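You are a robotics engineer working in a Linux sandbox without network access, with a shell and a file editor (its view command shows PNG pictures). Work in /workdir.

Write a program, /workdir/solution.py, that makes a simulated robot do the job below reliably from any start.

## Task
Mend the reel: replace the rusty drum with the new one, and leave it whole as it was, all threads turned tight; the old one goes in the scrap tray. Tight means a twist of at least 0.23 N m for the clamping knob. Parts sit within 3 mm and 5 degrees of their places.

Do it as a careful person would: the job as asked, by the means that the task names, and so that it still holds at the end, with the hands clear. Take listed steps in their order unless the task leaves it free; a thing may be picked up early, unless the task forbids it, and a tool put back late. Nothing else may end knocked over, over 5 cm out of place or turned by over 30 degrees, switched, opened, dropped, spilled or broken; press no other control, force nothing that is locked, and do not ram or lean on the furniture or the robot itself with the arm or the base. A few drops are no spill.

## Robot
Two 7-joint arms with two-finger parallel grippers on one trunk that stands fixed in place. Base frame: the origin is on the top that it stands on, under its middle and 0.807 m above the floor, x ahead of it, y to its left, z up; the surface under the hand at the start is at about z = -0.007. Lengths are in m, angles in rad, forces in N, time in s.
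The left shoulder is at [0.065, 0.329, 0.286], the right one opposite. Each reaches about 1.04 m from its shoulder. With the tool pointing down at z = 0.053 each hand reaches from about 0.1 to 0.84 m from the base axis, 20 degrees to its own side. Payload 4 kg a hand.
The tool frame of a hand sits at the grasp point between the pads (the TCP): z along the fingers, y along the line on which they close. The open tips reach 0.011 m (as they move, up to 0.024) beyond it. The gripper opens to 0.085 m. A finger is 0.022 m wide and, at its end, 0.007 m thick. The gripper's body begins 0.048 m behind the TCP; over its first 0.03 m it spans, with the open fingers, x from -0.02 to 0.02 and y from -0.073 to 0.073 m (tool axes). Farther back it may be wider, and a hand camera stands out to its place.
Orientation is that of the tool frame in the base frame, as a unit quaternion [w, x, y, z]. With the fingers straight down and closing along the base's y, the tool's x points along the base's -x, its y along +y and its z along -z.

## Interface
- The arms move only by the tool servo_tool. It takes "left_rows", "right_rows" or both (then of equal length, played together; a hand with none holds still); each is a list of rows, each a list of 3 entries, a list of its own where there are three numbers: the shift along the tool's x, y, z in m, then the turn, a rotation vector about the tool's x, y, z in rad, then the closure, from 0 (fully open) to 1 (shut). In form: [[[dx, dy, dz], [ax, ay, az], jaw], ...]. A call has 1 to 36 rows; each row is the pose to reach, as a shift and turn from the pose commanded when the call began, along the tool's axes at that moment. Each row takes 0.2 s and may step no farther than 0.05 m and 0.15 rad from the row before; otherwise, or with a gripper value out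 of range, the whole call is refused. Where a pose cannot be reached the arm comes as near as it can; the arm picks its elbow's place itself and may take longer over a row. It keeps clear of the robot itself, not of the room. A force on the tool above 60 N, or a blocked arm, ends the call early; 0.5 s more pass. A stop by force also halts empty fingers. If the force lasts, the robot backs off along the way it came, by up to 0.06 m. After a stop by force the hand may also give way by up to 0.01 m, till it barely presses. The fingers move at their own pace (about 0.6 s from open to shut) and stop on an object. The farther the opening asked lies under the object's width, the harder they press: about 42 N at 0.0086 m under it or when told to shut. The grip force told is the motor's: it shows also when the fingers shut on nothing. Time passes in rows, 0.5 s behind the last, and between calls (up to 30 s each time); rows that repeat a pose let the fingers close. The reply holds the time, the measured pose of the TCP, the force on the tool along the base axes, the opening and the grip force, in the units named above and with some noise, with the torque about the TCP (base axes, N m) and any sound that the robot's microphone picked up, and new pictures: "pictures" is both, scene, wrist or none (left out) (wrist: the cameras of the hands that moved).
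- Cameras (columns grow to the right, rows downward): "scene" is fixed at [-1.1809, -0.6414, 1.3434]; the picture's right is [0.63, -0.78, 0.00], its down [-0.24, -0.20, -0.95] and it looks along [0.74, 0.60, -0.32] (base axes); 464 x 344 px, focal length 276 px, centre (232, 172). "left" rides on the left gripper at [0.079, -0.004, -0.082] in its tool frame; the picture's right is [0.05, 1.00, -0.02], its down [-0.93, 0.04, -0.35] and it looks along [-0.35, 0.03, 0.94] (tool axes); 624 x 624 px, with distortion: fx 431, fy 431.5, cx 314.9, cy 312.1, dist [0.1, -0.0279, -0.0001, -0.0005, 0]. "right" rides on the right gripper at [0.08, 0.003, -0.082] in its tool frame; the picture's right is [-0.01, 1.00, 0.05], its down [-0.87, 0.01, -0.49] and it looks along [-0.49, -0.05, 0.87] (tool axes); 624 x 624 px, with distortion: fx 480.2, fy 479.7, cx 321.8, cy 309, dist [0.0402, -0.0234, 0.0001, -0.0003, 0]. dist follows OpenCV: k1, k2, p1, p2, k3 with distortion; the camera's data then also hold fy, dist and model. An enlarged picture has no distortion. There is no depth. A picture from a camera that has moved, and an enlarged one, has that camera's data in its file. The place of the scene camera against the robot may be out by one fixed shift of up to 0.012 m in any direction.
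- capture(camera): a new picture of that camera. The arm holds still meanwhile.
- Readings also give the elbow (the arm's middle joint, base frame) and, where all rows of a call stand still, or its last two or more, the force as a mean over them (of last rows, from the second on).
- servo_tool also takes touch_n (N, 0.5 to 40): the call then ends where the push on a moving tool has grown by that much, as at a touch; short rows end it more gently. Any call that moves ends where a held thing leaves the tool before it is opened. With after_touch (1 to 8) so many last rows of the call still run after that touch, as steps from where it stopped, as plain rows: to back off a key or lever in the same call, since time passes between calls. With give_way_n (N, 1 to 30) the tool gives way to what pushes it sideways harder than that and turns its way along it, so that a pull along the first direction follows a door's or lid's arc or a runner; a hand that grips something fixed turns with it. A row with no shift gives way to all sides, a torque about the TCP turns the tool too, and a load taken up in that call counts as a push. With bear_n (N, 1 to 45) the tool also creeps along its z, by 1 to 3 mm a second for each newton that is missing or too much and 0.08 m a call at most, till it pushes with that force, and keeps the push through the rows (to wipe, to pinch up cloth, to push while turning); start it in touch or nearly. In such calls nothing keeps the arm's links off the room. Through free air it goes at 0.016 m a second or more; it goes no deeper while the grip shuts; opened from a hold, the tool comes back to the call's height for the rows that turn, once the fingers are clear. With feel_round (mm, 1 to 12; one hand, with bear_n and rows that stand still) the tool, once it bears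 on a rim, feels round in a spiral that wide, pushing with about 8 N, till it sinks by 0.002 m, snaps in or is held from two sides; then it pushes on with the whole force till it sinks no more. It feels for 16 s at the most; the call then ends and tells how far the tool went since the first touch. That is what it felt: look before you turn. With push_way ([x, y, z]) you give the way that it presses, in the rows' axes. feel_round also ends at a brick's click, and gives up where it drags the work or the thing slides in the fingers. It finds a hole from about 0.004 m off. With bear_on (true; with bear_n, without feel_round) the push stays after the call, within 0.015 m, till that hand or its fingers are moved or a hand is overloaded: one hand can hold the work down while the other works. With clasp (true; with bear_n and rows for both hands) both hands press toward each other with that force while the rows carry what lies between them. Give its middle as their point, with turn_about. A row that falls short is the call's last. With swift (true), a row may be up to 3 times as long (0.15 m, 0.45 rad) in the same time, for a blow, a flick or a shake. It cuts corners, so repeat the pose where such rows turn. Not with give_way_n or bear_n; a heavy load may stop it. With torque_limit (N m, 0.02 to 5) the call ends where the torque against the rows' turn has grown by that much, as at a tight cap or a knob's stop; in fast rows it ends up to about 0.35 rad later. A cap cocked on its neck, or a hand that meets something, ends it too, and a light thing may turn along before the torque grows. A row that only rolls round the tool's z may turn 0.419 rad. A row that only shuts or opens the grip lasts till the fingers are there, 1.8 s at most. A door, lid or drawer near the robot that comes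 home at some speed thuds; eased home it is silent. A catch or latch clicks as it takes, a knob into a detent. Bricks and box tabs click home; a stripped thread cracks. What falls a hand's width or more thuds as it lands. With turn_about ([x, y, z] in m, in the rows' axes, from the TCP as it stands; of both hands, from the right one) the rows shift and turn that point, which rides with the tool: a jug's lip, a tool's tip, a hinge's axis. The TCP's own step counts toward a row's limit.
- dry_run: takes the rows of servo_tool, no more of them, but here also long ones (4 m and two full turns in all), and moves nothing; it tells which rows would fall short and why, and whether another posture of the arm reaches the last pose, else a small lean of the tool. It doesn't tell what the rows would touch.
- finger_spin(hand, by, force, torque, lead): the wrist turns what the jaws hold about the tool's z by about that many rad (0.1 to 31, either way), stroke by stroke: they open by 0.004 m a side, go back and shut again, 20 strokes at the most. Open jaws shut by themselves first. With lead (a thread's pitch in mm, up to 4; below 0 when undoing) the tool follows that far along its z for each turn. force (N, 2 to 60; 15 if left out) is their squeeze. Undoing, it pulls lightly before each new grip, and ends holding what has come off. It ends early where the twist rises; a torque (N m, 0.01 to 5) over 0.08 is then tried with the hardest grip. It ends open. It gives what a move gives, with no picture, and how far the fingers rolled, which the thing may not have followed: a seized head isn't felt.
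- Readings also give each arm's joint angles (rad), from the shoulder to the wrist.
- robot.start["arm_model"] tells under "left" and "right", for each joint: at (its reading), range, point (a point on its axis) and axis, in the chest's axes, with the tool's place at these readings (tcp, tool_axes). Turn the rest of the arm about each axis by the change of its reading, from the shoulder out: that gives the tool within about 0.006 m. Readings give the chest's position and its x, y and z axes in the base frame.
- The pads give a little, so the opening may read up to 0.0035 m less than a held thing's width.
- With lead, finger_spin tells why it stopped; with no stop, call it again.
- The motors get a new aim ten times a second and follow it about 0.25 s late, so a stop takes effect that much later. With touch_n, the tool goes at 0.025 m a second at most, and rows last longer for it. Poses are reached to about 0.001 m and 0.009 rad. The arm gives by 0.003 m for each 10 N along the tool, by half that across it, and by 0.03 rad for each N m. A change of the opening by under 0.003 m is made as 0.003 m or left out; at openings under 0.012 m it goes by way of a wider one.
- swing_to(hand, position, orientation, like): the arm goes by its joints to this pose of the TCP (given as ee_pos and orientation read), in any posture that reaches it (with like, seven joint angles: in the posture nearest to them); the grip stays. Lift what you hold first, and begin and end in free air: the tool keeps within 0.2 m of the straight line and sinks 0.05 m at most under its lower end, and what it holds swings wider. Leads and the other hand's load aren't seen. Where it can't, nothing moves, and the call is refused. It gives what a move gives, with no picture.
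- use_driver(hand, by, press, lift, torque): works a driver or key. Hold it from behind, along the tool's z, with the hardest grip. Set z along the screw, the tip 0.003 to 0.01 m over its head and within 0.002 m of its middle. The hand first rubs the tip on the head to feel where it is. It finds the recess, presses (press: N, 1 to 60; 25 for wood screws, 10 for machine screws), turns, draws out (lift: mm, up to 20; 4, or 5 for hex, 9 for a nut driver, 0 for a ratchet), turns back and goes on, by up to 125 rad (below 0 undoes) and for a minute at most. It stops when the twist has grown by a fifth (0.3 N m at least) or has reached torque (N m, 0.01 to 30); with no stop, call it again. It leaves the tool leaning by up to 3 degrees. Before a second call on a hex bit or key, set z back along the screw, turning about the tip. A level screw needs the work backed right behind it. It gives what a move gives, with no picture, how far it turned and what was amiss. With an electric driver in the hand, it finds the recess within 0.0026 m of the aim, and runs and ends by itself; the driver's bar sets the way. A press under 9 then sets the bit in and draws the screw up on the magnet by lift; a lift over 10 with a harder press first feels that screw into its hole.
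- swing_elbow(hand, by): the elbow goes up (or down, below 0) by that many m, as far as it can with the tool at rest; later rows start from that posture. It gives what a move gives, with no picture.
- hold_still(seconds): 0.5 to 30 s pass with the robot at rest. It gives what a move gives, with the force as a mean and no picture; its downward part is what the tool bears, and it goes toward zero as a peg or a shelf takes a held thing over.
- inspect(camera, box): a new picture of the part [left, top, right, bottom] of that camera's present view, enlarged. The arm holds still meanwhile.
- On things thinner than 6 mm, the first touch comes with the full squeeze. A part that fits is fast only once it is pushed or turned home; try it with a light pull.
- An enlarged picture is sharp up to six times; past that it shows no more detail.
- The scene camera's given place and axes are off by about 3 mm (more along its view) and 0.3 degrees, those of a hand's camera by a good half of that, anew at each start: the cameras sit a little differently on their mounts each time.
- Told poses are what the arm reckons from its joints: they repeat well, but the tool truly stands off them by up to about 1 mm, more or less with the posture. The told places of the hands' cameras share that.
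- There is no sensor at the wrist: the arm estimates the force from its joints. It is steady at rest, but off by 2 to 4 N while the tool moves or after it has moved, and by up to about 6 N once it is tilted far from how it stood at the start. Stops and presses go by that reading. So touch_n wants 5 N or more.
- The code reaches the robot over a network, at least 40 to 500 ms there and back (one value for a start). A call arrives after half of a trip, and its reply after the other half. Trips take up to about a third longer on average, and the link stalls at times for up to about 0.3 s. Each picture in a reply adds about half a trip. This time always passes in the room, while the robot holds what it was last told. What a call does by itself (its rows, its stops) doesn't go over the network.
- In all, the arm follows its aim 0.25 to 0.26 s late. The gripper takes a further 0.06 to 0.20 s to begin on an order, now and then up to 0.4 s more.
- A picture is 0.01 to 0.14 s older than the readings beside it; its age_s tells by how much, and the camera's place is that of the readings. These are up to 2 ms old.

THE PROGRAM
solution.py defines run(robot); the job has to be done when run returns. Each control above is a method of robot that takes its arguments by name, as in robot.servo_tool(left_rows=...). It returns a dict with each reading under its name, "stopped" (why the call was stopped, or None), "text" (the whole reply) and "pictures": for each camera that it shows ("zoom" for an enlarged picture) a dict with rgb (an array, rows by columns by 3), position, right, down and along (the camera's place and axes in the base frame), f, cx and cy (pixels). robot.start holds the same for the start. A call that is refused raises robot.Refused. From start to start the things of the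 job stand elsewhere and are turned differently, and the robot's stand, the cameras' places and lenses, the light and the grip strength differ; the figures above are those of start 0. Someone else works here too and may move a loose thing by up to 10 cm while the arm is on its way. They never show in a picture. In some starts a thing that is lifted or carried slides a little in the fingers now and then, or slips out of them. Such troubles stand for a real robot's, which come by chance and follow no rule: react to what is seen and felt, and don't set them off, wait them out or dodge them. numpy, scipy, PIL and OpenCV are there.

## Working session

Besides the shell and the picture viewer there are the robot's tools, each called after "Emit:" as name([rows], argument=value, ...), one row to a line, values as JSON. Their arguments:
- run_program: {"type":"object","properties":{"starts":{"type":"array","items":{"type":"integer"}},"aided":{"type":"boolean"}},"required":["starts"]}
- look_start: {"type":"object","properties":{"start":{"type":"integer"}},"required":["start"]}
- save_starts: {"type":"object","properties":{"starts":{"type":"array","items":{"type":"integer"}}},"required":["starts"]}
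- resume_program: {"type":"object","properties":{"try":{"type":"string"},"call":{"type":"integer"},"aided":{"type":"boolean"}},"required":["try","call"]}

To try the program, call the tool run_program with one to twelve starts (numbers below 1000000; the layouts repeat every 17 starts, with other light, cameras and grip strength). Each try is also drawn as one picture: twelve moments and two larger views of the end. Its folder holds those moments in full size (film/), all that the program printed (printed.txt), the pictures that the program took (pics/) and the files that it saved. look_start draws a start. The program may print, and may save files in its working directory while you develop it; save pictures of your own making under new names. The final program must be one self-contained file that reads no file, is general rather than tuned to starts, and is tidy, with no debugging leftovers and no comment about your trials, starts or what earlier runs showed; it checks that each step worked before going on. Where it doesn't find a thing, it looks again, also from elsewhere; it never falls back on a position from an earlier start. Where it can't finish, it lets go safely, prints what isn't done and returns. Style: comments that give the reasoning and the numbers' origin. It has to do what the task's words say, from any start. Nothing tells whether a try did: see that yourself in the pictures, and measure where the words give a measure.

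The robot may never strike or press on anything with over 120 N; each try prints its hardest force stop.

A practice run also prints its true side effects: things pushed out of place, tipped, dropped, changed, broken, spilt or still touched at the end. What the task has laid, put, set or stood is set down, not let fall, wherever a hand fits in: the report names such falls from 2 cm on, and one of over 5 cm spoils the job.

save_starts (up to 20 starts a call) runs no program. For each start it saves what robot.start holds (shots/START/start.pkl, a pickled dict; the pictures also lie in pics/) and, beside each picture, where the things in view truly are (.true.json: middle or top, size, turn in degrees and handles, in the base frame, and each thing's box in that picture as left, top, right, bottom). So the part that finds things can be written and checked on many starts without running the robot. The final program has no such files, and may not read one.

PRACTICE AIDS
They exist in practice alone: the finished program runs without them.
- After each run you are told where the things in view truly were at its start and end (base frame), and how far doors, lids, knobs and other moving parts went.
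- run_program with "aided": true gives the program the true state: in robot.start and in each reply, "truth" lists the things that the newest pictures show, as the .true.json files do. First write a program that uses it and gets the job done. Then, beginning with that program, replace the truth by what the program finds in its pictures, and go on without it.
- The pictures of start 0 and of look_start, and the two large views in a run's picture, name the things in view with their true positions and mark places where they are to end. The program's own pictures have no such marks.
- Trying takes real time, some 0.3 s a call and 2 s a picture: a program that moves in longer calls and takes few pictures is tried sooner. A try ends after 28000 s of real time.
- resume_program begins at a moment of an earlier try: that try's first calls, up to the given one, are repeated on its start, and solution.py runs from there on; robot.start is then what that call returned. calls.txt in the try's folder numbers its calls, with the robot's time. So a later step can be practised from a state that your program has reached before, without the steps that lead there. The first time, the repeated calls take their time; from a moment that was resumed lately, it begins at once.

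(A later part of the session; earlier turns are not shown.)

```bash
cd /workdir/dev; cat src/a_head.py src/b_arm.py src/c_shapes.py
```

```text
"""Replace the rusty spring drum of a strap reel with the new one."""
import collections
import contextlib
import functools
import itertools

import cv2
import numpy as np
from scipy.optimize import differential_evolution
from scipy.spatial import cKDTree
from scipy.spatial.transform import Rotation

UP = np.array([0.0, 0.0, 1.0])


class Trouble(Exception):
    """A step did not go as planned; a fresh look and another go may mend it."""


class Slipped(Trouble):
    """The held part has left the fingers."""


class Askew(Trouble):
    """The held part has to be laid down and gripped anew."""


def wrap(angle, period=2 * np.pi):
    return (angle + period / 2) % period - period / 2


def bearing(vector):
    return np.arctan2(vector[1], vector[0])


def level(angle):
    """The level unit vector of this bearing."""
    return np.array([np.cos(angle), np.sin(angle), 0.0])


def turn(vector):
    return Rotation.from_rotvec(vector).as_matrix()


def turn_vector(matrix):
    return Rotation.from_matrix(matrix).as_rotvec()


def turn_between(a, b):
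    """The shortest rotation vector that takes unit vector a to unit vector b."""
    axis = np.cross(a, b)
    sine = np.linalg.norm(axis)
    return axis * np.arctan2(sine, a @ b) / max(sine, 1e-12)


def angle_about(axis, a, b):
    return np.arctan2(np.cross(a, b) @ axis, a @ b)


def facing(heading, tilt=0.0):
    """Tool axes: fingers down, camera toward heading, fingers then tipped that way by tilt."""
    return Rotation.from_euler("ZXY", [heading, np.pi, tilt]).as_matrix()


# ---------------------------------------------------------------- the arms

# Link lengths and the shoulder's place, as robot.start["arm_model"] gives them.
UPPER_ARM, FOREARM, HAND = 0.4208, 0.3144, 0.3095
SHOULDER = np.array([0.06, 0.33, 0.2857])
# The elbow's range lets the wrist be 0.244 to 0.735 m from the shoulder; these keep off the ends.
NEAREST, FARTHEST = 0.252, 0.728
# The last joint ends at 3.05 rad, and beyond 2.6 rad the arm makes way with its elbow.
MOST_ROLL = 2.55
# The wrist bends by 2.04 rad at most.
MOST_FLEX = 1.97
LINK_RADIUS = 0.05
# Along this x a hand passes both arms' feet and the mast, and stays short of the bench's back.
LANE = 0.28
WIDEST = 0.085


def tip_reach(opening):
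    """How far the fingertips stand beyond the TCP: they swing on links 57 mm long."""
    return np.sqrt(0.05705 ** 2 - (opening / 2 - 0.0051) ** 2) - 0.0325


def closure(opening):
    return float(np.clip(1 - opening / WIDEST, 0, 1))


class Arm:
    """One arm. Its moves are reckoned from the measured pose, which trims away what it was off."""

    def __init__(self, robot, hand):
        self.robot, self.hand = robot, hand
        self.side = 1 if hand == "left" else -1
        self.shoulder = SHOULDER * [1, self.side, 1]
        self.opening = WIDEST
        self.mount_error, self.bench_tint = np.zeros(6), np.zeros(3)
        self.note(robot.start)

    def note(self, reply):
        def read(name):
            return np.array(reply[f"{self.hand}_{name}"], float)

        self.reply = reply
        self.pos, self.joints = read("ee_pos"), read("joint angles")
        self.rot = Rotation.from_quat(np.roll(read("orientation"), -1)).as_matrix()
        self.width, self.force, self.torque = float(read("width")), read("force"), read("ft_torque")

    def posture(self, pos, rot, swivel=0.0):
        """Joint angles and the elbow's place for a pose; swivel turns the elbow aside from its highest place."""
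        wrist = pos - HAND * rot[:, 2] - self.shoulder
        out = level(bearing(wrist))
        bend = np.arccos(np.clip(
            (wrist @ wrist - UPPER_ARM ** 2 - FOREARM ** 2) / (2 * UPPER_ARM * FOREARM), -1, 1))
        pitch = np.arctan2(wrist @ out, wrist[2]) - np.arctan2(
            FOREARM * np.sin(bend), UPPER_ARM + FOREARM * np.cos(bend))
        aside = turn(swivel * wrist / np.linalg.norm(wrist))
        upper, forearm = (aside @ (np.sin(angle) * out + np.cos(angle) * UP) for angle in (pitch, pitch + bend))
        across = aside @ np.cross(UP, out)
        out = level(bearing(out) + wrap(bearing(upper) - bearing(out), np.pi))
        hinge = turn_between(forearm, rot[:, 2])
        # The forearm turns by up to 140 degrees to follow a lean; past that the wrist bends backward.
        flex = np.linalg.norm(hinge) + 1e-9
        flex = np.copysign(flex, hinge @ across + 0.77 * flex)
        hinge /= flex
        joints = np.array([-bearing(out), np.arctan2(upper @ out, upper[2]),
                           angle_about(upper, np.cross(UP, out), across), bend, angle_about(forearm, across, hinge),
                           flex, angle_about(rot[:, 2], np.cross(rot[:, 2], hinge), rot[:, 0])])
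        joints[::2] *= self.side
        return joints, self.shoulder + UPPER_ARM * upper

    def reach(self, pos, rot, swivel=0.0):
        """How well the arm reaches a pose: under 0 not at all, from 1 on with room to spare."""
        span = np.linalg.norm(pos - HAND * rot[:, 2] - self.shoulder)
        ease = min(span - NEAREST, FARTHEST - span) / 0.025
        if ease < 0:
            return ease
        joints = np.abs(self.posture(pos, rot, swivel)[0])
        return min(ease, (MOST_ROLL - joints[6]) / 0.4, (MOST_FLEX - joints[5]) / 0.15)

    def cloud(self, pos, rot, opening, swivel=0.0):
        """Points on the hand's edges, and the middles of balls of LINK_RADIUS from there to the shoulder."""
        joints = [pos - 0.19 * rot[:, 2], pos - HAND * rot[:, 2], self.posture(pos, rot, swivel)[1], self.shoulder]
        return (pos + hand_shape(round(opening, 3)).points @ rot.T,
                np.concatenate([np.linspace(a, b, 9) for a, b in zip(joints, joints[1:])]))

    def send(self, rows, pictures="none", **options):
        """Play rows; tell whether the touch or twist asked for has ended them."""
        try:
            self.note(self.robot.servo_tool(**{self.hand + "_rows": rows}, pictures=pictures, **options))
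        except self.robot.Refused as refusal:
            raise Trouble(f"a move was refused: {refusal}") from refusal
        stopped = self.reply["stopped"]
        if stopped and "left the tool" in stopped:
            raise Slipped("the part slipped out of the fingers")
        if stopped and (not options or "blocked" in stopped):
            raise Trouble(f"the {self.hand} arm was stopped: {stopped}")
        if "out of reach" in self.reply["text"]:
            raise Trouble(f"the {self.hand} arm fell short of its pose")
        return bool(stopped)

    def row(self, shift=(0, 0, 0), spin=(0, 0, 0)):
        """A row from a shift and a rotation vector in the base's axes."""
        return [(shift @ self.rot).tolist(), (spin @ self.rot).tolist(), closure(self.opening)]

    def follow(self, poses, **options):
        for first in range(0, len(poses), 36):
            rows = [self.row(pos - self.pos, turn_vector(rot @ self.rot.T))
                    for pos, rot in poses[first:first + 36]]
            if self.send(rows, **options):
                return True
        return False

    def line(self, pos, rot=None, step=0.02, twist=0.12, **options):
        """Move straight, by step (m) and twist (rad) a row."""
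        shift = pos - self.pos
        spin = np.zeros(3) if rot is None else turn_vector(rot @ self.rot.T)
        count = int(max(np.linalg.norm(shift) / step, np.linalg.norm(spin) / twist)) + 1
        return self.follow([(self.pos + shift * part, turn(spin * part) @ self.rot)
                            for part in np.arange(1, count + 1) / count], **options)

    def settle(self, pos, rot):
        """Go straight to a pose near by and trim away what the arm is off."""
        for _ in range(3):
            if np.abs((pos - self.pos) / [1, 1, 3]).max() < 0.00025 and np.abs(rot - self.rot).max() < 0.007:
                return
            self.line(pos, rot)

    def route(self, first, last):
        """The poses from one to another, along the lane and never through the end of the wrist's roll."""
        def split(pos, rot):
            wrist = pos - HAND * rot[:, 2]
            lean = turn_between(-UP, rot[:, 2])
            roll = wrap(bearing(turn(-lean) @ rot[:, 0]) - bearing(wrist - self.shoulder))
            return np.array([wrist[0], wrist[1], pos[2], lean[0], lean[1], roll])

        start, end = split(*first), split(*last)
        last_joint = -self.side * self.joints[6]
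        start[5] = last_joint + wrap(start[5] - last_joint)
        part = np.linspace(0, 1, 400)
        way = start + np.outer(part, end - start)
        length = abs(end[1] - start[1]) + 0.1 * abs(end[5] - start[5]) * (max(start[0], end[0]) > LANE)
        in_lane = np.minimum(1, np.minimum(part, 1 - part) * length / 0.1)
        way[:, 0] += in_lane * (LANE - way[:, 0])
        out = way[:, :2] - self.shoulder[:2]
        rots = (Rotation.from_rotvec(way[:, 3:6] * [1, 1, 0])
                * Rotation.from_rotvec(np.outer(way[:, 5] + bearing(out.T), UP))).as_matrix() @ facing(0)
        places = way[:, :3] + HAND * rots[:, :, 2] * [1, 1, 0]
        # Where the wrist would come too near to its shoulder, it goes over it.
        rise = np.sqrt(np.maximum(0, NEAREST ** 2 - (out ** 2).sum(1)))
        over = self.shoulder[2] + rise + HAND * rots[:, 2, 2]
        places[:, 2] = np.where(rise > 0, np.maximum(places[:, 2], over), places[:, 2])
        swung = Rotation.from_matrix(rots[1:] @ rots[:-1].transpose(0, 2, 1)).magnitude()
        rows = np.cumsum(np.maximum(np.linalg.norm(np.diff(places, axis=0), axis=1) / 0.025, swung / 0.11))
        picked = np.flatnonzero(np.diff(rows.astype(int))) + 1
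        return [(places[i], rots[i]) for i in picked] + [last]

    def travel(self, pos, rot):
        """Go to a pose in free air.

        Rows that carry the hand round its shoulder let the elbow drift out toward the shelves. So a
        folded arm first turns by its joints, and an elbow that has drifted all the same is raised again.
        """
        if self.folded:
            self.swing(*self.folded_toward(pos, rot))
        self.follow(self.route((self.pos, self.rot), (pos, rot)))
        if abs(self.joints[2]) > 0.25:
            self.swing(pos, rot)

    def fold(self):
        """Draw the hand in and up, and turn the arm away to its own side."""
        if not self.folded:
            self.follow(self.route((self.pos, self.rot), self.folded_toward(self.pos, self.rot)))
        if np.linalg.norm(self.pos - self.lookout()[0]) > 0.01:
            self.swing(*self.lookout())

    def folded_toward(self, pos, rot):
        outward = self.side * bearing(pos - HAND * rot[:, 2] - self.shoulder)
        return self.lookout(np.clip(outward, -1.15, 1.15))

    @property
    def folded(self):
        return self.pos[2] > 0.29 and self.joints[1] < 0

    def swing(self, pos, rot, swivel=0.0):
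        try:
            self.note(self.robot.swing_to(
                hand=self.hand, position=pos.tolist(), like=self.posture(pos, rot, swivel)[0].tolist(),
                orientation=np.roll(Rotation.from_matrix(rot).as_quat(), 1).tolist()))
        except self.robot.Refused:
            self.follow(self.route((self.pos, self.rot), (pos, rot)))

    def lookout(self, outward=1.15, tilt=0.3):
        """A pose 0.31 m up, swung outward by this angle; at a tilt of 0.3 the camera looks straight down."""
        rot = facing(self.side * outward, tilt)
        return self.shoulder + 0.17 * level(self.side * outward) + 0.32 * UP + HAND * rot[:, 2], rot

    def grip(self, opening):
        self.opening = opening
        self.send([self.row()] * 2)

    def look(self):
        self.send([self.row()], pictures="wrist")
        return View(self)

    def feel(self, pos, step=0.002):
        """Move straight until something is in the way; 8 N is twice the force reading's own wander."""
        return self.line(pos, step=step, touch_n=8) or self.pos[2] - pos[2] > 0.002

    def press(self, force, **options):
        self.send([self.row()] * 8, bear_n=force, push_way=(-UP @ self.rot).tolist(), **options)


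# ---------------------------------------------------------------- shapes

def ring(radius, x=0.0, y=0.0, sides=None):
    """A regular outline whose sides touch the circle, the first one square to x."""
    sides = sides or int(np.clip(radius / 0.0003, 16, 72))
    angles = (np.arange(sides) + 0.5) * 2 * np.pi / sides
    return [x, y] + radius / np.cos(np.pi / sides) * np.stack([np.cos(angles), np.sin(angles)], 1)


def oblong(length, width, x=0.0, y=0.0):
    return [x, y] + np.array([[1, 1], [-1, 1], [-1, -1], [1, -1]]) * [length / 2, width / 2]


class Shape:
    """Upright convex solids (outline, bottom, top) and marks (outline, height) on their faces."""

    def __init__(self, solids, marks=(), spacing=0.002):
        self.solids, self.marks, self.faces = solids, marks, []
        edges = []

        def edge(start, end, *sides):
            count = max(1, round(np.linalg.norm(end - start) / spacing))
            along = (end - start) / np.linalg.norm(end - start)
            edges.extend([start + (end - start) * (i + 0.5) / count, along, *(sides or (UP, -UP))]
                         for i in range(count))

        for outline, bottom, top in solids:
            sides = np.roll(outline, -1, 0) - outline
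            normals = np.c_[sides[:, 1], -sides[:, 0], 0 * sides[:, 0]] / np.hypot(*sides.T)[:, None]
            self.faces.append((np.r_[normals, [UP, -UP]], np.r_[(normals[:, :2] * outline).sum(1), top, -bottom]))
            for i, corner in enumerate(outline):
                edge(np.r_[corner, bottom], np.r_[corner, top], normals[i - 1], normals[i])
        rims = [(outline, height) for outline, *heights in solids for height in heights]
        for outline, height in rims + list(marks):
            for start, end in zip(outline, np.roll(outline, -1, 0)):
                edge(np.r_[start, height], np.r_[end, height])
        self.points, self.tangents, self.one_side, self.other_side = np.array(edges).transpose(1, 0, 2)

    def outlined(self, eye):
        """Which edge points draw a line: all rims, but upright edges only on the silhouette."""
        rays = eye - self.points
        return (rays * self.one_side).sum(1) * (rays * self.other_side).sum(1) < 0

    def hides(self, points, eye):
        """Which points have a solid between them and the eye, by clipping the rays face by face."""
        hidden = np.zeros(len(points), bool)
        for normals, offsets in self.faces:
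            room = offsets - 0.0001 - points @ normals.T
            rate = (eye - points) @ normals.T + 1e-12
            enter = np.where(rate < 0, room / rate, 0).max(1)
            hidden |= np.maximum(enter, 0) < np.where(rate > 0, room / rate, 1).min(1)
        return hidden

    def distance(self, points, overhang=False):
        """About how far each point is from the solids; unless overhang, they reach to the ground."""
        last = None if overhang else -1
        return np.min([(points @ normals[:last].T - offsets[:last]).max(1) for normals, offsets in self.faces], 0)


class Body:
    """A shape with its pose and size; pos is the middle of its underside."""

    def __init__(self, shape, pos, rot, scale=1.0):
        self.shape, self.pos, self.rot, self.scale = shape, np.array(pos, float), rot, scale
        self.match, self.evidence, self.mount_change = 0.0, 0.0, np.zeros(6)

    @property
    def yaw(self):
        return bearing(self.rot[:, 0])

    @property
    def tilt(self):
        return np.arccos(np.clip(self.rot[2, 2], -1, 1))

    def world(self, points):
        return self.pos + self.scale * np.asarray(points) @ self.rot.T

    def local(self, points):
        return (points - self.pos) @ self.rot / self.scale

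    def carried(self, before, after):
        """This body where it ends if it rides along with another."""
        spin = after.rot @ before.rot.T
        return Body(self.shape, after.pos + spin @ (self.pos - before.pos), spin @ self.rot, self.scale)

    def changed(self, change):
        """This body shifted, turned and grown by seven numbers."""
        return Body(self.shape, self.pos + change[:3], turn(change[3:6]) @ self.rot, self.scale + change[6])


def joined(base, *others):
    """Upright bodies as one, in the axes of the first."""
    def placed(body, outline, *heights):
        points = base.local(body.world(np.c_[outline, np.zeros(len(outline))]))
        return points[:, :2], *(points[:, 2].mean() + heights)

    return Body(Shape([placed(body, *solid) for body in (base, *others) for solid in body.shape.solids],
                      [placed(body, *mark) for body in (base, *others) for mark in body.shape.marks]),
                base.pos, base.rot, base.scale)


@functools.lru_cache(None)
def hand_shape(opening):
    """The gripper in tool axes: pads, the links behind them, the housing, and last the camera."""
    tip, half = tip_reach(opening), opening / 2
    solids = []
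    for side in (1, -1):
        solids += [(oblong(0.023, 0.009, y=side * (half + 0.004)), tip - 0.02, tip),
                   (oblong(0.023, 0.016, y=side * (half + 0.0075)), tip - 0.042, tip - 0.02),
                   (oblong(0.038, 0.03, y=side * (half + 0.015)), -0.08, tip - 0.042)]
    solids += [(oblong(0.04, min(0.13, 0.095 + opening)), -0.1, tip - 0.062), (oblong(0.022, 0.126), -0.1, tip - 0.078),
               (oblong(0.076, 0.086), -0.2, -0.07), (oblong(0.07, 0.05, x=0.07), -0.125, -0.072)]
    return Shape(solids, spacing=0.012)


# The parts, measured by fitting these models to close pictures of a reel with a 162 mm frame.
# All parts of a reel are larger or smaller by one factor, which is measured on the spot.
BASE_TOP, POST_TOP, AXLE_TOP, POST_X = 0.0035, 0.0518, 0.0694, 0.06125
KNOB_TOP, BOARD_TOP = 0.0172, 0.0075
FRAME = Shape(
    [(oblong(0.162, 0.0983), 0, BASE_TOP), (ring(0.00375), BASE_TOP, 0.0677)]
    + [(oblong(0.007, 0.0456, x), BASE_TOP, POST_TOP) for x in (-POST_X, POST_X)]
    + [(ring(0.0029, x), POST_TOP, 0.0547) for x in (-POST_X, POST_X)],
    [(ring(0.0028), AXLE_TOP)] + [(ring(0.0027, x, y), BASE_TOP) for x, y in oblong(0.1473, 0.0805)])
DRUM = Shape([(ring(0.0258), 0, 0.0155)], [(ring(0.0226), 0.0155), (ring(0.0043), 0.0155)])
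SPOOL = Shape([(ring(0.045), 0.0191, 0.021), (ring(0.042), 0.0019, 0.0191), (ring(0.045), 0, 0.0019),
               (ring(0.0143), 0.021, 0.0325)], [(ring(0.0043), 0.0325)])
PLATE = Shape([(oblong(0.141, 0.0472), 0, 0.003)],
              [(ring(0.0047), 0.003), (ring(0.0036, -POST_X), 0.003), (ring(0.0036, POST_X), 0.003)])
KNOB = Shape([(ring(0.015, sides=8), 0.0057, 0.0172), (ring(0.008), 0, 0.0057)], [(ring(0.0041), 0.0172)], 0.001)
BOARD = Shape([(oblong(0.238, 0.2), 0, 0.0075)], spacing=0.004)
TRAY = Shape([(oblong(0.15, 0.13), 0, 0.003)] + [(oblong(0.006, 0.13, x=x), 0, 0.03) for x in (-0.072, 0.072)]
             + [(oblong(0.15, 0.006, y=y), 0, 0.03) for y in (-0.062, 0.062)], spacing=1)
```

```bash
cd /workdir/dev; cat src/d_view.py src/e_bench.py
```

```text
# ---------------------------------------------------------------- seeing

# Relative changes of red, green and blue as brightness and two tints. The tints count more:
# shadows and glare change the brightness, but only another material changes the tint much.
TINTS = np.array([[1 / 3, 1 / 3, 1 / 3], [1.2, -1.2, 0], [0.7, 0.7, -1.4]], np.float32).T


class View:
    """The picture that an arm's last reply holds, with the hand as it then stood."""

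    def __init__(self, arm):
        self.arm = arm
        self.picture = arm.reply["pictures"][arm.hand]
        self.hand = Body(Shape(hand_shape(arm.width).solids[:-1], spacing=1), arm.pos, arm.rot)
        self.rgb = cv2.GaussianBlur(np.asarray(self.picture["rgb"], np.float32), (0, 0), 0.7)

    def camera(self, change=0):
        """The camera's place and axes, corrected for how it truly sits on its mount."""
        error = self.arm.mount_error + change
        axes = np.array([self.picture[name] for name in ("right", "down", "along")]).T
        return self.picture["position"] + self.hand.rot @ error[:3], turn(self.hand.rot @ error[3:]) @ axes

    def project(self, points, change=0):
        eye, axes = self.camera(change)
        seen = (points - eye) @ axes
        x, y = np.clip(seen[:, :2] / np.maximum(seen[:, 2:], 1e-6), -1, 1).T
        k1, k2, p1, p2, k3 = self.picture.get("dist", np.zeros(5))
        square = x * x + y * y
        stretch = 1 + square * (k1 + square * (k2 + square * k3)) + 2 * (p1 * y + p2 * x)
        focal = self.picture["f"]
        return np.stack([(x * stretch + p2 * square) * focal + self.picture["cx"],
                         (y * stretch + p1 * square) * self.picture.get("fy", focal) + self.picture["cy"]], 1)

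    def shows(self, points, bodies=()):
        """Which points lie in the picture and behind neither the hand nor one of these bodies."""
        pixels, eye = self.project(points), self.camera()[0]
        shown = ((pixels > 3) & (pixels < np.array(self.rgb.shape[1::-1]) - 4)).all(1)
        for body in (self.hand, *bodies):
            shown[shown] = ~body.shape.hides(body.local(points[shown]), body.local(eye))
        return shown

    def sample(self, pixels):
        return cv2.remap(self.rgb, pixels.astype(np.float32), None, cv2.INTER_CUBIC,
                         borderMode=cv2.BORDER_REPLICATE)

    def edges_near(self, body, others, reach, change=0):
        """Search the picture across each of the body's edge points in view, by reach pixels.

        Gives the points, the edges' normals in the picture, and at each half pixel of the search
        how clear an edge is there (0 to 1) and how far off it lies exactly.
        """
        shape = body.shape
        drawn = shape.outlined(body.local(self.camera()[0]))
        drawn[drawn] = self.shows(body.world(shape.points[drawn]), (body, *others))
        points = shape.points[drawn]
        pixels = self.project(body.world(points), change)
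        steps = np.arange(-reach - 1, reach + 1.1, 0.5)
        if not drawn.any():
            return points, pixels, *np.zeros((2, 0, len(steps) - 4))
        along = self.project(body.world(points + 1e-4 * shape.tangents[drawn]), change) - pixels
        along /= np.linalg.norm(along, axis=1, keepdims=True) + 1e-12
        normals = along[:, ::-1] * [1, -1]
        across = pixels[:, None] + steps[:, None] * normals[:, None]
        lines = [self.sample(across + aside * along[:, None]) for aside in (-1.5, 0, 1.5)]
        profile = sum(lines) / 3
        light = profile.mean(1, keepdims=True) + 25
        strength = np.linalg.norm((profile[:, 2:] - profile[:, :-2]) / light @ TINTS, axis=2)
        # An edge that crosses the model's at a slant is some other edge.
        strength -= np.linalg.norm((lines[2] - lines[0])[:, 1:-1] / light @ TINTS, axis=2) / 3
        before, here, after = strength[:, :-2], strength[:, 1:-1], strength[:, 2:]
        # Wood grain and camera grain stay under about 3 % a pixel.
        clear = np.where((here >= before) & (here > after) & (here > 0), here ** 2 / (here ** 2 + 0.04 ** 2), 0)
        bend = np.minimum(before - 2 * here + after, -1e-6)
        return points, normals, clear, steps[2:-2] + np.clip(0.25 * (before - after) / bend, -0.25, 0.25)

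    def from_above(self, grid, height, bodies=()):
        """The picture laid onto a level grid, as brightness and tints, and which cells it shows."""
        points = (grid + height * UP).reshape(-1, 3)
        colours = np.maximum(self.sample(self.project(points).reshape(*grid.shape[:2], 2)), 0)
        return np.log(colours + 8) @ TINTS, self.shows(points, bodies).reshape(grid.shape[:2])

    def tint_of(self, body, points, others=()):
        """Brightness and tints, less the bench's, of those of the body's points that are in view."""
        places = body.world(points)
        colours = np.maximum(self.sample(self.project(places)[None])[0], 0)
        return (np.log(colours + 8) @ TINTS - self.arm.bench_tint)[self.shows(places, (body, *others))]


def fit(body, views, doubt, others=(), reaches=(20, 8, 3)):
    """Lay the body's edges on the pictures' edges.

    doubt says how far off each may be: shift (3), turn (3), size, and the shift (3) and turn (3)
    of the camera on its mount; what is zero or left out stays. The new body's match is the share
    of its edges in view that the pictures bear out, its evidence their number in a picture.
    """
    doubt = np.r_[doubt, np.zeros(13 - len(doubt))]
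    free = np.diag(doubt)[doubt > 0]
    state = np.zeros(len(free))
    dice = np.random.default_rng(0)
    for reach in reaches:
        change = state @ free
        found = [view.edges_near(body.changed(change), others, reach, change[7:]) for view in views]
        clear, offsets = (np.concatenate([edges[i] for edges in found]) for i in (2, 3))
        if len(clear) < 20:
            return body.changed(np.zeros(7))

        def across(change):
            moved = body.changed(change)
            return np.concatenate([(view.project(moved.world(points), change[7:]) * normals).sum(1)
                                   for view, (points, normals, _, _) in zip(views, found)])

        slope = (np.stack([across(change + 0.001 * way) for way in free], 1) - across(change)[:, None]) / 0.001
        each = np.arange(len(clear))
        # First a vote among many poses, as shadows and the drum's spiral would trap a plain descent.
        cells = np.arange(clear.shape[1])
        width = 1 + reach / 12
        votes = (clear[:, None] * np.exp(-((cells[:, None] - cells) / (2 * width)) ** 2)).max(2)
        votes[:, [0, -1]] = 0
        spread = np.minimum(1, 0.4 * reach / np.sqrt((slope ** 2).mean(0) + 1e-9))
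        step = np.zeros(len(free))
        for share in (1, 0.6, 0.3):
            tries = step + np.r_[[0 * step], share * spread * dice.normal(size=(50 * reach, len(free)))]
            at = np.clip(np.rint(2 * (tries @ slope.T + reach)).astype(int), 0, cells[-1])
            step = tries[(votes[each, at].sum(1) - ((state + tries) ** 2).sum(1)).argmax()]
        # Then least squares. Neighbouring points err alike, so each counts as 1.5 pixels unsure.
        for _ in range(5):
            misses = (slope @ step)[:, None] - offsets
            weights = clear / (1 + (misses / width) ** 2) ** 2 / 1.5 ** 2
            best = each, weights.argmax(1)
            step = step - np.linalg.solve(slope.T @ (weights[best][:, None] * slope) + np.eye(len(free)),
                                          slope.T @ (weights[best] * misses[best]) + state + step)
        state += step
    fitted = body.changed(state @ free)
    # Edges of both directions have to agree, or an oblong that has slid lengthwise would still pass.
    agree, ways = clear[best] * np.exp(-(misses[best] / 1.5) ** 2), slope[:, :2]
    fitted.match = np.sqrt(abs(np.linalg.det(agree * ways.T @ ways) / (np.linalg.det(ways.T @ ways) + 1e-9)))
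    fitted.evidence, fitted.mount_change = agree.sum() / len(views), (state @ free)[7:]
    return fitted


CELL = 0.002


def level_grid(low, high):
    """Points CELL apart at height 0, from the corner low to the corner high; x runs down the rows."""
    x, y = np.mgrid[low[0]:high[0]:CELL, low[1]:high[1]:CELL]
    return np.dstack([x, y, 0 * x])


def edge_field(views, grid, height, bodies=()):
    """The edges on a level grid, as the mean over the views.

    A gradient squared as a complex number keeps the edge's direction but not which side is lighter.
    """
    total, count = 0, 0
    for view in views:
        tints, shown = view.from_above(grid, height, bodies)
        shown = cv2.erode(shown.astype(np.uint8), np.ones((5, 5)))
        gradient = cv2.Sobel(tints, -1, 0, 1, scale=0.125) + 1j * cv2.Sobel(tints, -1, 1, 0, scale=0.125)
        squared = (gradient ** 2).sum(2)
        total, count = total + shown * squared / (np.abs(squared) + 0.04 ** 2), count + shown
    return total / np.maximum(count, 1)


def tint_field(views, grid, height, test, bodies=()):
    """From 1 where all views see a tint that passes the test to -1 where none does; 0 if unseen."""
    total, count = 0, 0
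    for view in views:
        tints, shown = view.from_above(grid, height, bodies)
        passed = test(cv2.blur(tints, (3, 3)) - view.arm.bench_tint)
        total, count = total + shown * np.where(passed, 1, -1), count + shown
    return total / np.maximum(count, 1)


def not_wood(tints):
    return np.hypot(tints[..., 1], tints[..., 2]) > 0.2


def red(tints):
    return tints[..., 1] > 0.45


def best_places(field, grid, points, weights, yaws, count=1):
    """Slide and turn weighted points over a field; gives (score, place, yaw) of the best fits."""
    half = int(np.linalg.norm(points, axis=1).max() / CELL) + 2
    planes = [cv2.GaussianBlur(part.astype(np.float32), (0, 0), 1) for part in (field.real, field.imag)]
    scores = []
    for yaw in yaws:
        cells = np.rint(points @ turn(yaw * UP).T / CELL).astype(int) + half
        stencil = np.zeros((2 * half + 1,) * 2, np.complex64)
        np.add.at(stencil, (cells[:, 0], cells[:, 1]), weights * np.exp(2j * yaw * np.iscomplexobj(field)))
        scores.append(sum(cv2.filter2D(plane, -1, part / len(points), borderType=cv2.BORDER_CONSTANT)
                          for plane, part in zip(planes, (stencil.real, stencil.imag))))
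    best, best_yaw = np.max(scores, 0), np.argmax(scores, 0)
    places = []
    for _ in range(count):
        cell = np.unravel_index(best.argmax(), best.shape)
        places.append((best[cell], grid[cell], yaws[best_yaw[cell]]))
        best[np.linalg.norm(grid - grid[cell], axis=2) < 0.02] = -np.inf
    return places


def candidates(shape, views, grid, height, scale, doubt, others=()):
    """Fits of a shape, from the places where the top of its first solid lies best on edges."""
    outline, _, top = shape.solids[0]
    rim = Shape([], [(outline * scale, 0)], spacing=CELL / 2)
    field = edge_field(views, grid, height + top * scale, others)
    yaws = np.radians(np.arange(0, 180, 2.5)) if len(outline) == 4 else [0.0]
    for _, place, yaw in best_places(field, grid, rim.points, -np.exp(2j * bearing(rim.tangents.T)), yaws, 4):
        guess = Body(shape, place + height * UP, turn(yaw * UP), scale)
        # The two cameras disagree by some pixels, so only the one that sees more of it counts.
        shares = {view: view.shows(guess.world(shape.points[::5]), others).mean() for view in views}
        arm = max(views, key=lambda one: sum(shares[view] for view in views if view.arm is one.arm)).arm
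        own = [view for view in views if view.arm is arm and shares[view] > 0.3]
        yield fit(guess, own, doubt, others, (16, 10, 4)) if own else guess


def best_match(bodies):
    return max(bodies, key=lambda body: body.match)


# ---------------------------------------------------------------- what stands where

# How a part is gripped: across what width, with the fingertips how high over its foot, best and at
# most, and from how many sides; and how high its foot is on the frame.
Kind = collections.namedtuple("Kind", "shape width tips highest sides seat")
ROUND = 24
# The knob's foot is at most about this high on the frame where it rests on the start of its thread.
THREAD_START = 0.063
PARTS = {"knob": Kind(KNOB, 0.03, 0.004, 0.01, 8, 0.0548),
         "plate": Kind(PLATE, 0.0472, -0.007, 0.0015, 2, 0.052),
         "spool": Kind(SPOOL, 0.0286, 0.0228, 0.026, ROUND, 0.019),
         "rusty drum": Kind(DRUM, 0.0516, 0.0025, 0.007, ROUND, BASE_TOP),
         "new drum": Kind(DRUM, 0.0516, 0.0025, 0.007, ROUND, BASE_TOP)}
# The open jaws are this much wider than the part that they come for.
JAW_ROOM = 0.014
# Heights over the bench: of the empty hand, whose camera then sees all of the reel, and of the
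# foot of a carried part, which then clears the axle.
HOVER, CARRY = 0.13, 0.087
# Right fits bear out half of the edges or more, chance fits on clutter about a third at most.
SEEN = 0.42
# The arms' feet and the mast between them, and the wall shelves, which an elbow can reach.
FEET = Shape([(ring(0.055, 0.06, y, 12), -0.1, 0.35) for y in (-0.33, 0.33)]
             + [(ring(0.065, sides=12), -0.1, 1.0)], spacing=1)
SHELVES = Shape([(oblong(0.4, 2, 0.575), 0.52, 1.2)], spacing=1)


class Bench:
    """What is known of the things on the bench, how to find them, and where a hand has room."""

    def __init__(self, robot):
        self.arms = [Arm(robot, "left"), Arm(robot, "right")]
        self.things = {}
        self.top, self.scale = -0.005, 1.0
        self.grid = level_grid((0.06, -0.7), (0.56, 0.72))
        self.taken = np.zeros(self.grid.shape[:2], bool)

    def bodies(self, *but):
        return [body for name, body in self.things.items() if name not in but]

    def screens(self, *but):
        """The things that can hide a part; the tray is hollow and the riser is out of the way."""
        return self.bodies("tray", "riser", *but)

    def at_height(self, pos, height):
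        return np.r_[pos[:2], self.top + height]

    def seat(self, name, height=None):
        """A part as it sits on the frame."""
        frame, kind = self.things["frame"], PARTS[name]
        return Body(kind.shape, frame.world((height or kind.seat) * UP), frame.rot, self.scale)

    def on_axle(self, name):
        x, y, z = self.things["frame"].local(self.things[name].pos)
        return np.hypot(x, y) < 0.003 and z < AXLE_TOP - 0.002

    def stack(self):
        return [name for name in PARTS if name in self.things and self.on_axle(name)]

    def reel(self):
        return joined(*(self.things[name] for name in ["frame", *self.stack()]))

    def note(self, name, body):
        """Remember where a thing is; the frame takes along what is on its axle."""
        for part in self.stack() if name == "frame" else ():
            self.things[part] = self.things[part].carried(self.things[name], body)
        self.things[name] = body

    # ---- finding

    def read_survey(self, views):
        """Find everything in pictures from high up; tell whether all of it was there."""
        strip = (self.grid[..., 0] < 0.36) & (np.abs(self.grid[..., 1]) < 0.55)
        for arm in self.arms:
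            seen = [view.from_above(self.grid, self.top) for view in views if view.arm is arm]
            arm.bench_tint = np.median(np.concatenate([tints[shown & strip] for tints, shown in seen]), 0)
        self.things = {"frame": Body(FRAME, np.zeros(3), np.eye(3), self.scale)}
        self.things.update({name: self.seat(name) for name in ("rusty drum", "spool", "plate", "knob")})
        reel = best_match(body for scale in (0.95, 0.98, 1.01, 1.04, 1.07) for body in candidates(
            self.reel().shape, views, self.grid, self.top, scale, [0.003, 0.003, 0.005, 0, 0, 0.03, 0.02]))
        if reel.match < SEEN:
            return False
        self.set_frame(reel)
        foreign = tint_field(views, self.grid, self.top, not_wood) >= 0
        self.taken = cv2.morphologyEx(foreign.astype(np.uint8), cv2.MORPH_OPEN, np.ones((5, 5))) > 0
        self.find_riser(views)
        return self.find_tray(views) and self.search("new drum", views) and self.find_board(views)

    def set_frame(self, frame):
        """Take a closer measurement of the frame, and with it of the bench's height and the parts' size."""
        stack, growth = self.stack(), frame.scale / self.scale
        self.top, self.scale = frame.pos[2], frame.scale
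        self.note("frame", Body(FRAME, frame.pos, frame.rot, frame.scale))
        for name, body in self.things.items():
            if name in stack:
                body.pos, body.scale = frame.pos + growth * (body.pos - frame.pos), self.scale
            elif name == "new drum":
                body.pos, body.rot, body.scale = self.at_height(body.pos, BOARD_TOP), np.eye(3), self.scale
            elif name not in PARTS:
                body.pos[2] = self.top

    def find_riser(self, views):
        """The row of tall things at the back, by the foot of the leaflet: paper behind wood.

        The leaflet is 0.42 m wide and stands 0.135 m up, 0.035 m behind its riser's front.
        """
        patch = level_grid((-0.025, -0.21), (0.026, 0.21)).reshape(-1, 3)
        back = level_grid((0.33, -0.55), (0.64, 0.55))
        paper = tint_field(views, back, self.top + 0.135, lambda tints: not_wood(tints) & (tints[..., 0] > -0.3))
        _, place, yaw = best_places(paper, back, patch, np.sign(patch[:, 0]), np.radians(range(-20, 21, 2)))[0]
        steps = Shape([(oblong(0.4, 2, 0.165), 0, 0.137), (oblong(0.4, 2, 0.2), 0, 0.2),
                       (oblong(0.4, 2, 0.24), 0, 0.4)], spacing=1)
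        self.things["riser"] = Body(steps, self.at_height(place, 0), turn(yaw * UP))

    def find_tray(self, views, share=0.55):
        """The tray is the one red patch of its size; at least this share of it has to be in view."""
        patch = level_grid((-0.075, -0.065), (0.076, 0.066)).reshape(-1, 3)
        field = tint_field(views, self.grid, self.top + 0.02, red, self.screens())
        score, place, yaw = best_places(field, self.grid, patch, 1, np.radians(range(0, 180, 6)))[0]
        if score > share:
            self.things["tray"] = Body(TRAY, self.at_height(place, 0), turn(yaw * UP))
        return score > share

    def find_board(self, views):
        drum = self.things["new drum"].pos
        board = best_match(candidates(BOARD, views, level_grid(drum - 0.3, drum + 0.3), self.top, self.scale,
                                      [0.003, 0.003, 0.003, 0, 0, 0.02, 0.01]))
        self.things["board"] = board
        return board.match > SEEN

    def is_it(self, name, body, views):
        """Whether a fit is the thing. Of the drums, only the new one has a rim bluer than the bench."""
        if body.match < SEEN or body.shape not in (DRUM, KNOB):
            return body.match >= SEEN
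        radius, height = (0.0242, 0.0155) if body.shape is DRUM else (0.01, 0.0172)
        skin = np.c_[ring(radius, sides=24), np.full(24, height)]
        tints = np.concatenate([view.tint_of(body, skin, self.screens(name)) for view in views])
        if not len(tints):
            return False
        light, _, yellow = np.median(tints, 0)
        return light < -0.25 if body.shape is KNOB else (yellow < -0.45) == (name == "new drum")

    def refit(self, name, views, slack=0.003):
        """Fit a thing near where it is thought to be, and note it if it is there.

        One picture tells height and tilt less well than the rest, so these change only where
        that clearly fits better.
        """
        if name == "tray":
            return self.find_tray(views, 0.25)
        body, others = self.things[name], self.screens(name)
        spin = 0 if body.shape in (DRUM, SPOOL) else 0.05
        yaws = (-0.3, -0.15, 0, 0.15, 0.3) if body.shape is KNOB else (0,)
        shift = [slack, slack, 0]
        if name in self.stack():
            shift = [0.0002, 0.0002, 0.002] if name == "knob" else [0.0007, 0.0007, 0.0005]
        found = best_match(fit(body.changed(np.r_[0, 0, 0, yaw * UP, 0]), views, shift + [0, 0, spin], others)
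                           for yaw in yaws)
        if body.shape is not FRAME:
            loose = best_match(fit(start, views, [slack, slack, slack, 0.06, 0.06, spin], others, reaches)
                               for start, reaches in ((body, (30, 16, 8, 3)), (found, (8, 5, 3))))
            if loose.match > found.match + 0.06:
                found = loose
        # Over the frame, which is of the same steel, the plate's edges are faint.
        there = found.match > (0.75 * SEEN if name == "plate" else SEEN)
        if there:
            self.note(name, found)
        return there

    def search(self, name, views):
        """Look all over the pictures for a thing, lying on the bench or on something."""
        if name == "tray":
            return self.find_tray(views)
        loose, riders = name in PARTS, () if name in PARTS else self.stack()
        shape = PARTS[name].shape if loose else self.reel().shape
        others, last = self.screens(name, *riders), self.things.get(name)
        doubt = [0.004, 0.004, 0.006 * loose, 0.08 * loose, 0.08 * loose, 0 if shape in (DRUM, SPOOL) else 0.1]
        found = [body for height in ((0.004, 0.025, 0.05) if loose else (0,))
                 for body in candidates(shape, views, self.grid, self.top + height, self.scale, doubt, others)]
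        if loose:
            # A part that slips over the axle falls back onto it.
            found += [fit(self.seat(name, height), views, [0.0007, 0.0007, *doubt[2:]], others)
                      for height in (None, THREAD_START)]
        found = [body for body in found if self.is_it(name, body, views)]
        if found:
            # A fit that lies mostly hidden can agree well by chance.
            body = max(found, key=lambda body: body.match ** 2 * body.evidence)
            if last and abs(wrap(body.yaw - last.yaw)) > np.pi / 2:
                body.rot = body.rot @ turn(np.pi * UP)
            body.shape = shape if loose else FRAME
            self.note(name, body)
        return bool(found)

    # ---- room for the hands

    def ease(self, arm, pos, rot, opening, but=(), swivel=0.0):
        """How easy a pose is: under 0 it is out of reach or hits something, at 1 there is room to spare."""
        ease = min(1, arm.reach(pos, rot, swivel))
        if ease < 0:
            return ease
        hand, links = arm.cloud(pos, rot, opening, swivel)
        # Only the fingers have to come close to things; the rest keeps 5 mm more away.
        spare = np.where((hand - pos) @ rot[:, 2] < -0.025, 0.005, 0)
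        gaps = [(hand[:, 2] - self.top + 0.01 - 4 * spare).min(), FEET.distance(hand).min() - 0.012,
                FEET.distance(links[:18]).min() - LINK_RADIUS - 0.012,
                (SHELVES.distance(links, overhang=True).min() - LINK_RADIUS) / 3]
        for body in self.bodies(*but):
            gaps += [(body.shape.distance(body.local(hand)) - spare).min(),
                     body.shape.distance(body.local(links)).min() - LINK_RADIUS]
        return min(ease, min(gaps) / 0.008)

    def open_for(self, name):
        return PARTS[name].width * self.scale + JAW_ROOM

    def grip_pose(self, name, body, heading, tilt):
        """The tool's pose for a grip on a part; heading and tilt count in the part's own axes."""
        kind = PARTS[name]
        rot = body.rot @ facing(heading, tilt)
        # The pads meet the part's axis 6 mm from their ends; tilted, their lower corners dip.
        middle = body.world((kind.tips + 0.006 + 0.011 * abs(np.sin(tilt))) * UP)
        return middle - (tip_reach(kind.width * self.scale) - 0.006) * rot[:, 2], rot

    def grip_ease(self, arm, name, pos, rot):
        """The ease of a grip, and of the place above it that the hand comes from."""
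        opening, but = self.open_for(name), (name, "board")
        # The fingertips end just over whatever the part lies on, so they are tried a little higher.
        ease = self.ease(arm, pos + 0.005 * UP, rot, opening, but)
        if ease < 0:
            return ease
        return min(ease, arm.reach(pos, rot), self.ease(arm, self.at_height(pos, HOVER), rot, opening, but))

    def grips(self, arm, name, body, tilt):
        """(ease, heading) of the grips on a part with this tilt, the best first; less roll breaks ties."""
        rated = []
        for heading in np.arange(PARTS[name].sides) * 2 * np.pi / PARTS[name].sides:
            pose = self.grip_pose(name, body, heading, tilt)
            ease = self.grip_ease(arm, name, *pose)
            rated.append((ease * (1 - 0.02 * abs(arm.posture(*pose)[0][6])), heading))
        return sorted(rated, reverse=True)

    def free_spot(self, name, users):
        """(ease, body): where a part can stand on the bare bench for each (arm, tilt) of users."""
        cells = (self.grid + self.top * UP).reshape(-1, 3)
        room = cv2.distanceTransform((~self.taken).astype(np.uint8), cv2.DIST_L2, 5) * CELL
        for body in [Body(FEET, np.zeros(3), np.eye(3)), *self.bodies(name)]:
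            room = np.minimum(room, body.shape.distance(body.local(cells)).reshape(room.shape))
        # The knob is to carry the plate, which is hard to pick off a bare top, so it needs the plate's room.
        long = name == "plate" or name == "knob" and self.on_axle("plate") and self.on_axle("rusty drum")
        circles = [(-0.05, 0.034), (0, 0.04), (0.05, 0.034)] if long else [(0, 0.048 if name == "spool" else 0.04)]
        spots = self.grid[::4, ::4].reshape(-1, 3)
        # Best is near the reel, but out of the way of a hand on it, and away from the robot's feet.
        merit = (np.minimum(spots[:, 0] - 0.14, 0) / 0.1
                 - abs(np.linalg.norm(spots - self.things["frame"].pos, axis=1) - 0.15) / 0.6)
        for arm, tilt in users:
            out = np.linalg.norm((spots - arm.shoulder)[:, :2], axis=1)
            inside = np.minimum(out - 0.25, 0.71 - out) + HAND * abs(np.sin(tilt)) / 2
            merit += np.where(inside > 0, np.minimum(inside / 0.06, 0.5), -np.inf)
        yaws = np.radians(np.arange(0, 180, 15)) if long else [0.0]
        margins = np.array([np.min([self.cell_of(room, spots + along * level(yaw)) - radius
                                    for along, radius in circles], 0) for yaw in yaws])
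        merits = np.where(margins > 0.002, merit + np.minimum(margins / 0.025, 1), -np.inf)
        best = (-1, None)
        for _ in range(25):
            way, spot = np.unravel_index(merits.argmax(), merits.shape)
            if merits[way, spot] == -np.inf or best[0] > 0.5:
                break
            merits[:, np.linalg.norm(spots - spots[spot], axis=1) < 0.02] = -np.inf
            body = Body(PARTS[name].shape, self.at_height(spots[spot], 0), turn(yaws[way] * UP), self.scale)
            eases = [self.grips(arm, name, body, tilt)[0][0] for arm, tilt in users]
            if long and name == "knob":
                eases.append(self.grips(users[0][0], "plate", body.changed(np.r_[0.017 * UP, 0, 0, 0, 0]), 0)[0][0])
            if min(eases) > best[0]:
                best = (min(eases), body)
        return best

    def cell_of(self, field, places):
        cells = np.rint((places - self.grid[0, 0])[:, :2] / CELL).astype(int)
        return field[tuple(np.clip(cells, 0, np.array(field.shape) - 1).T)]
```

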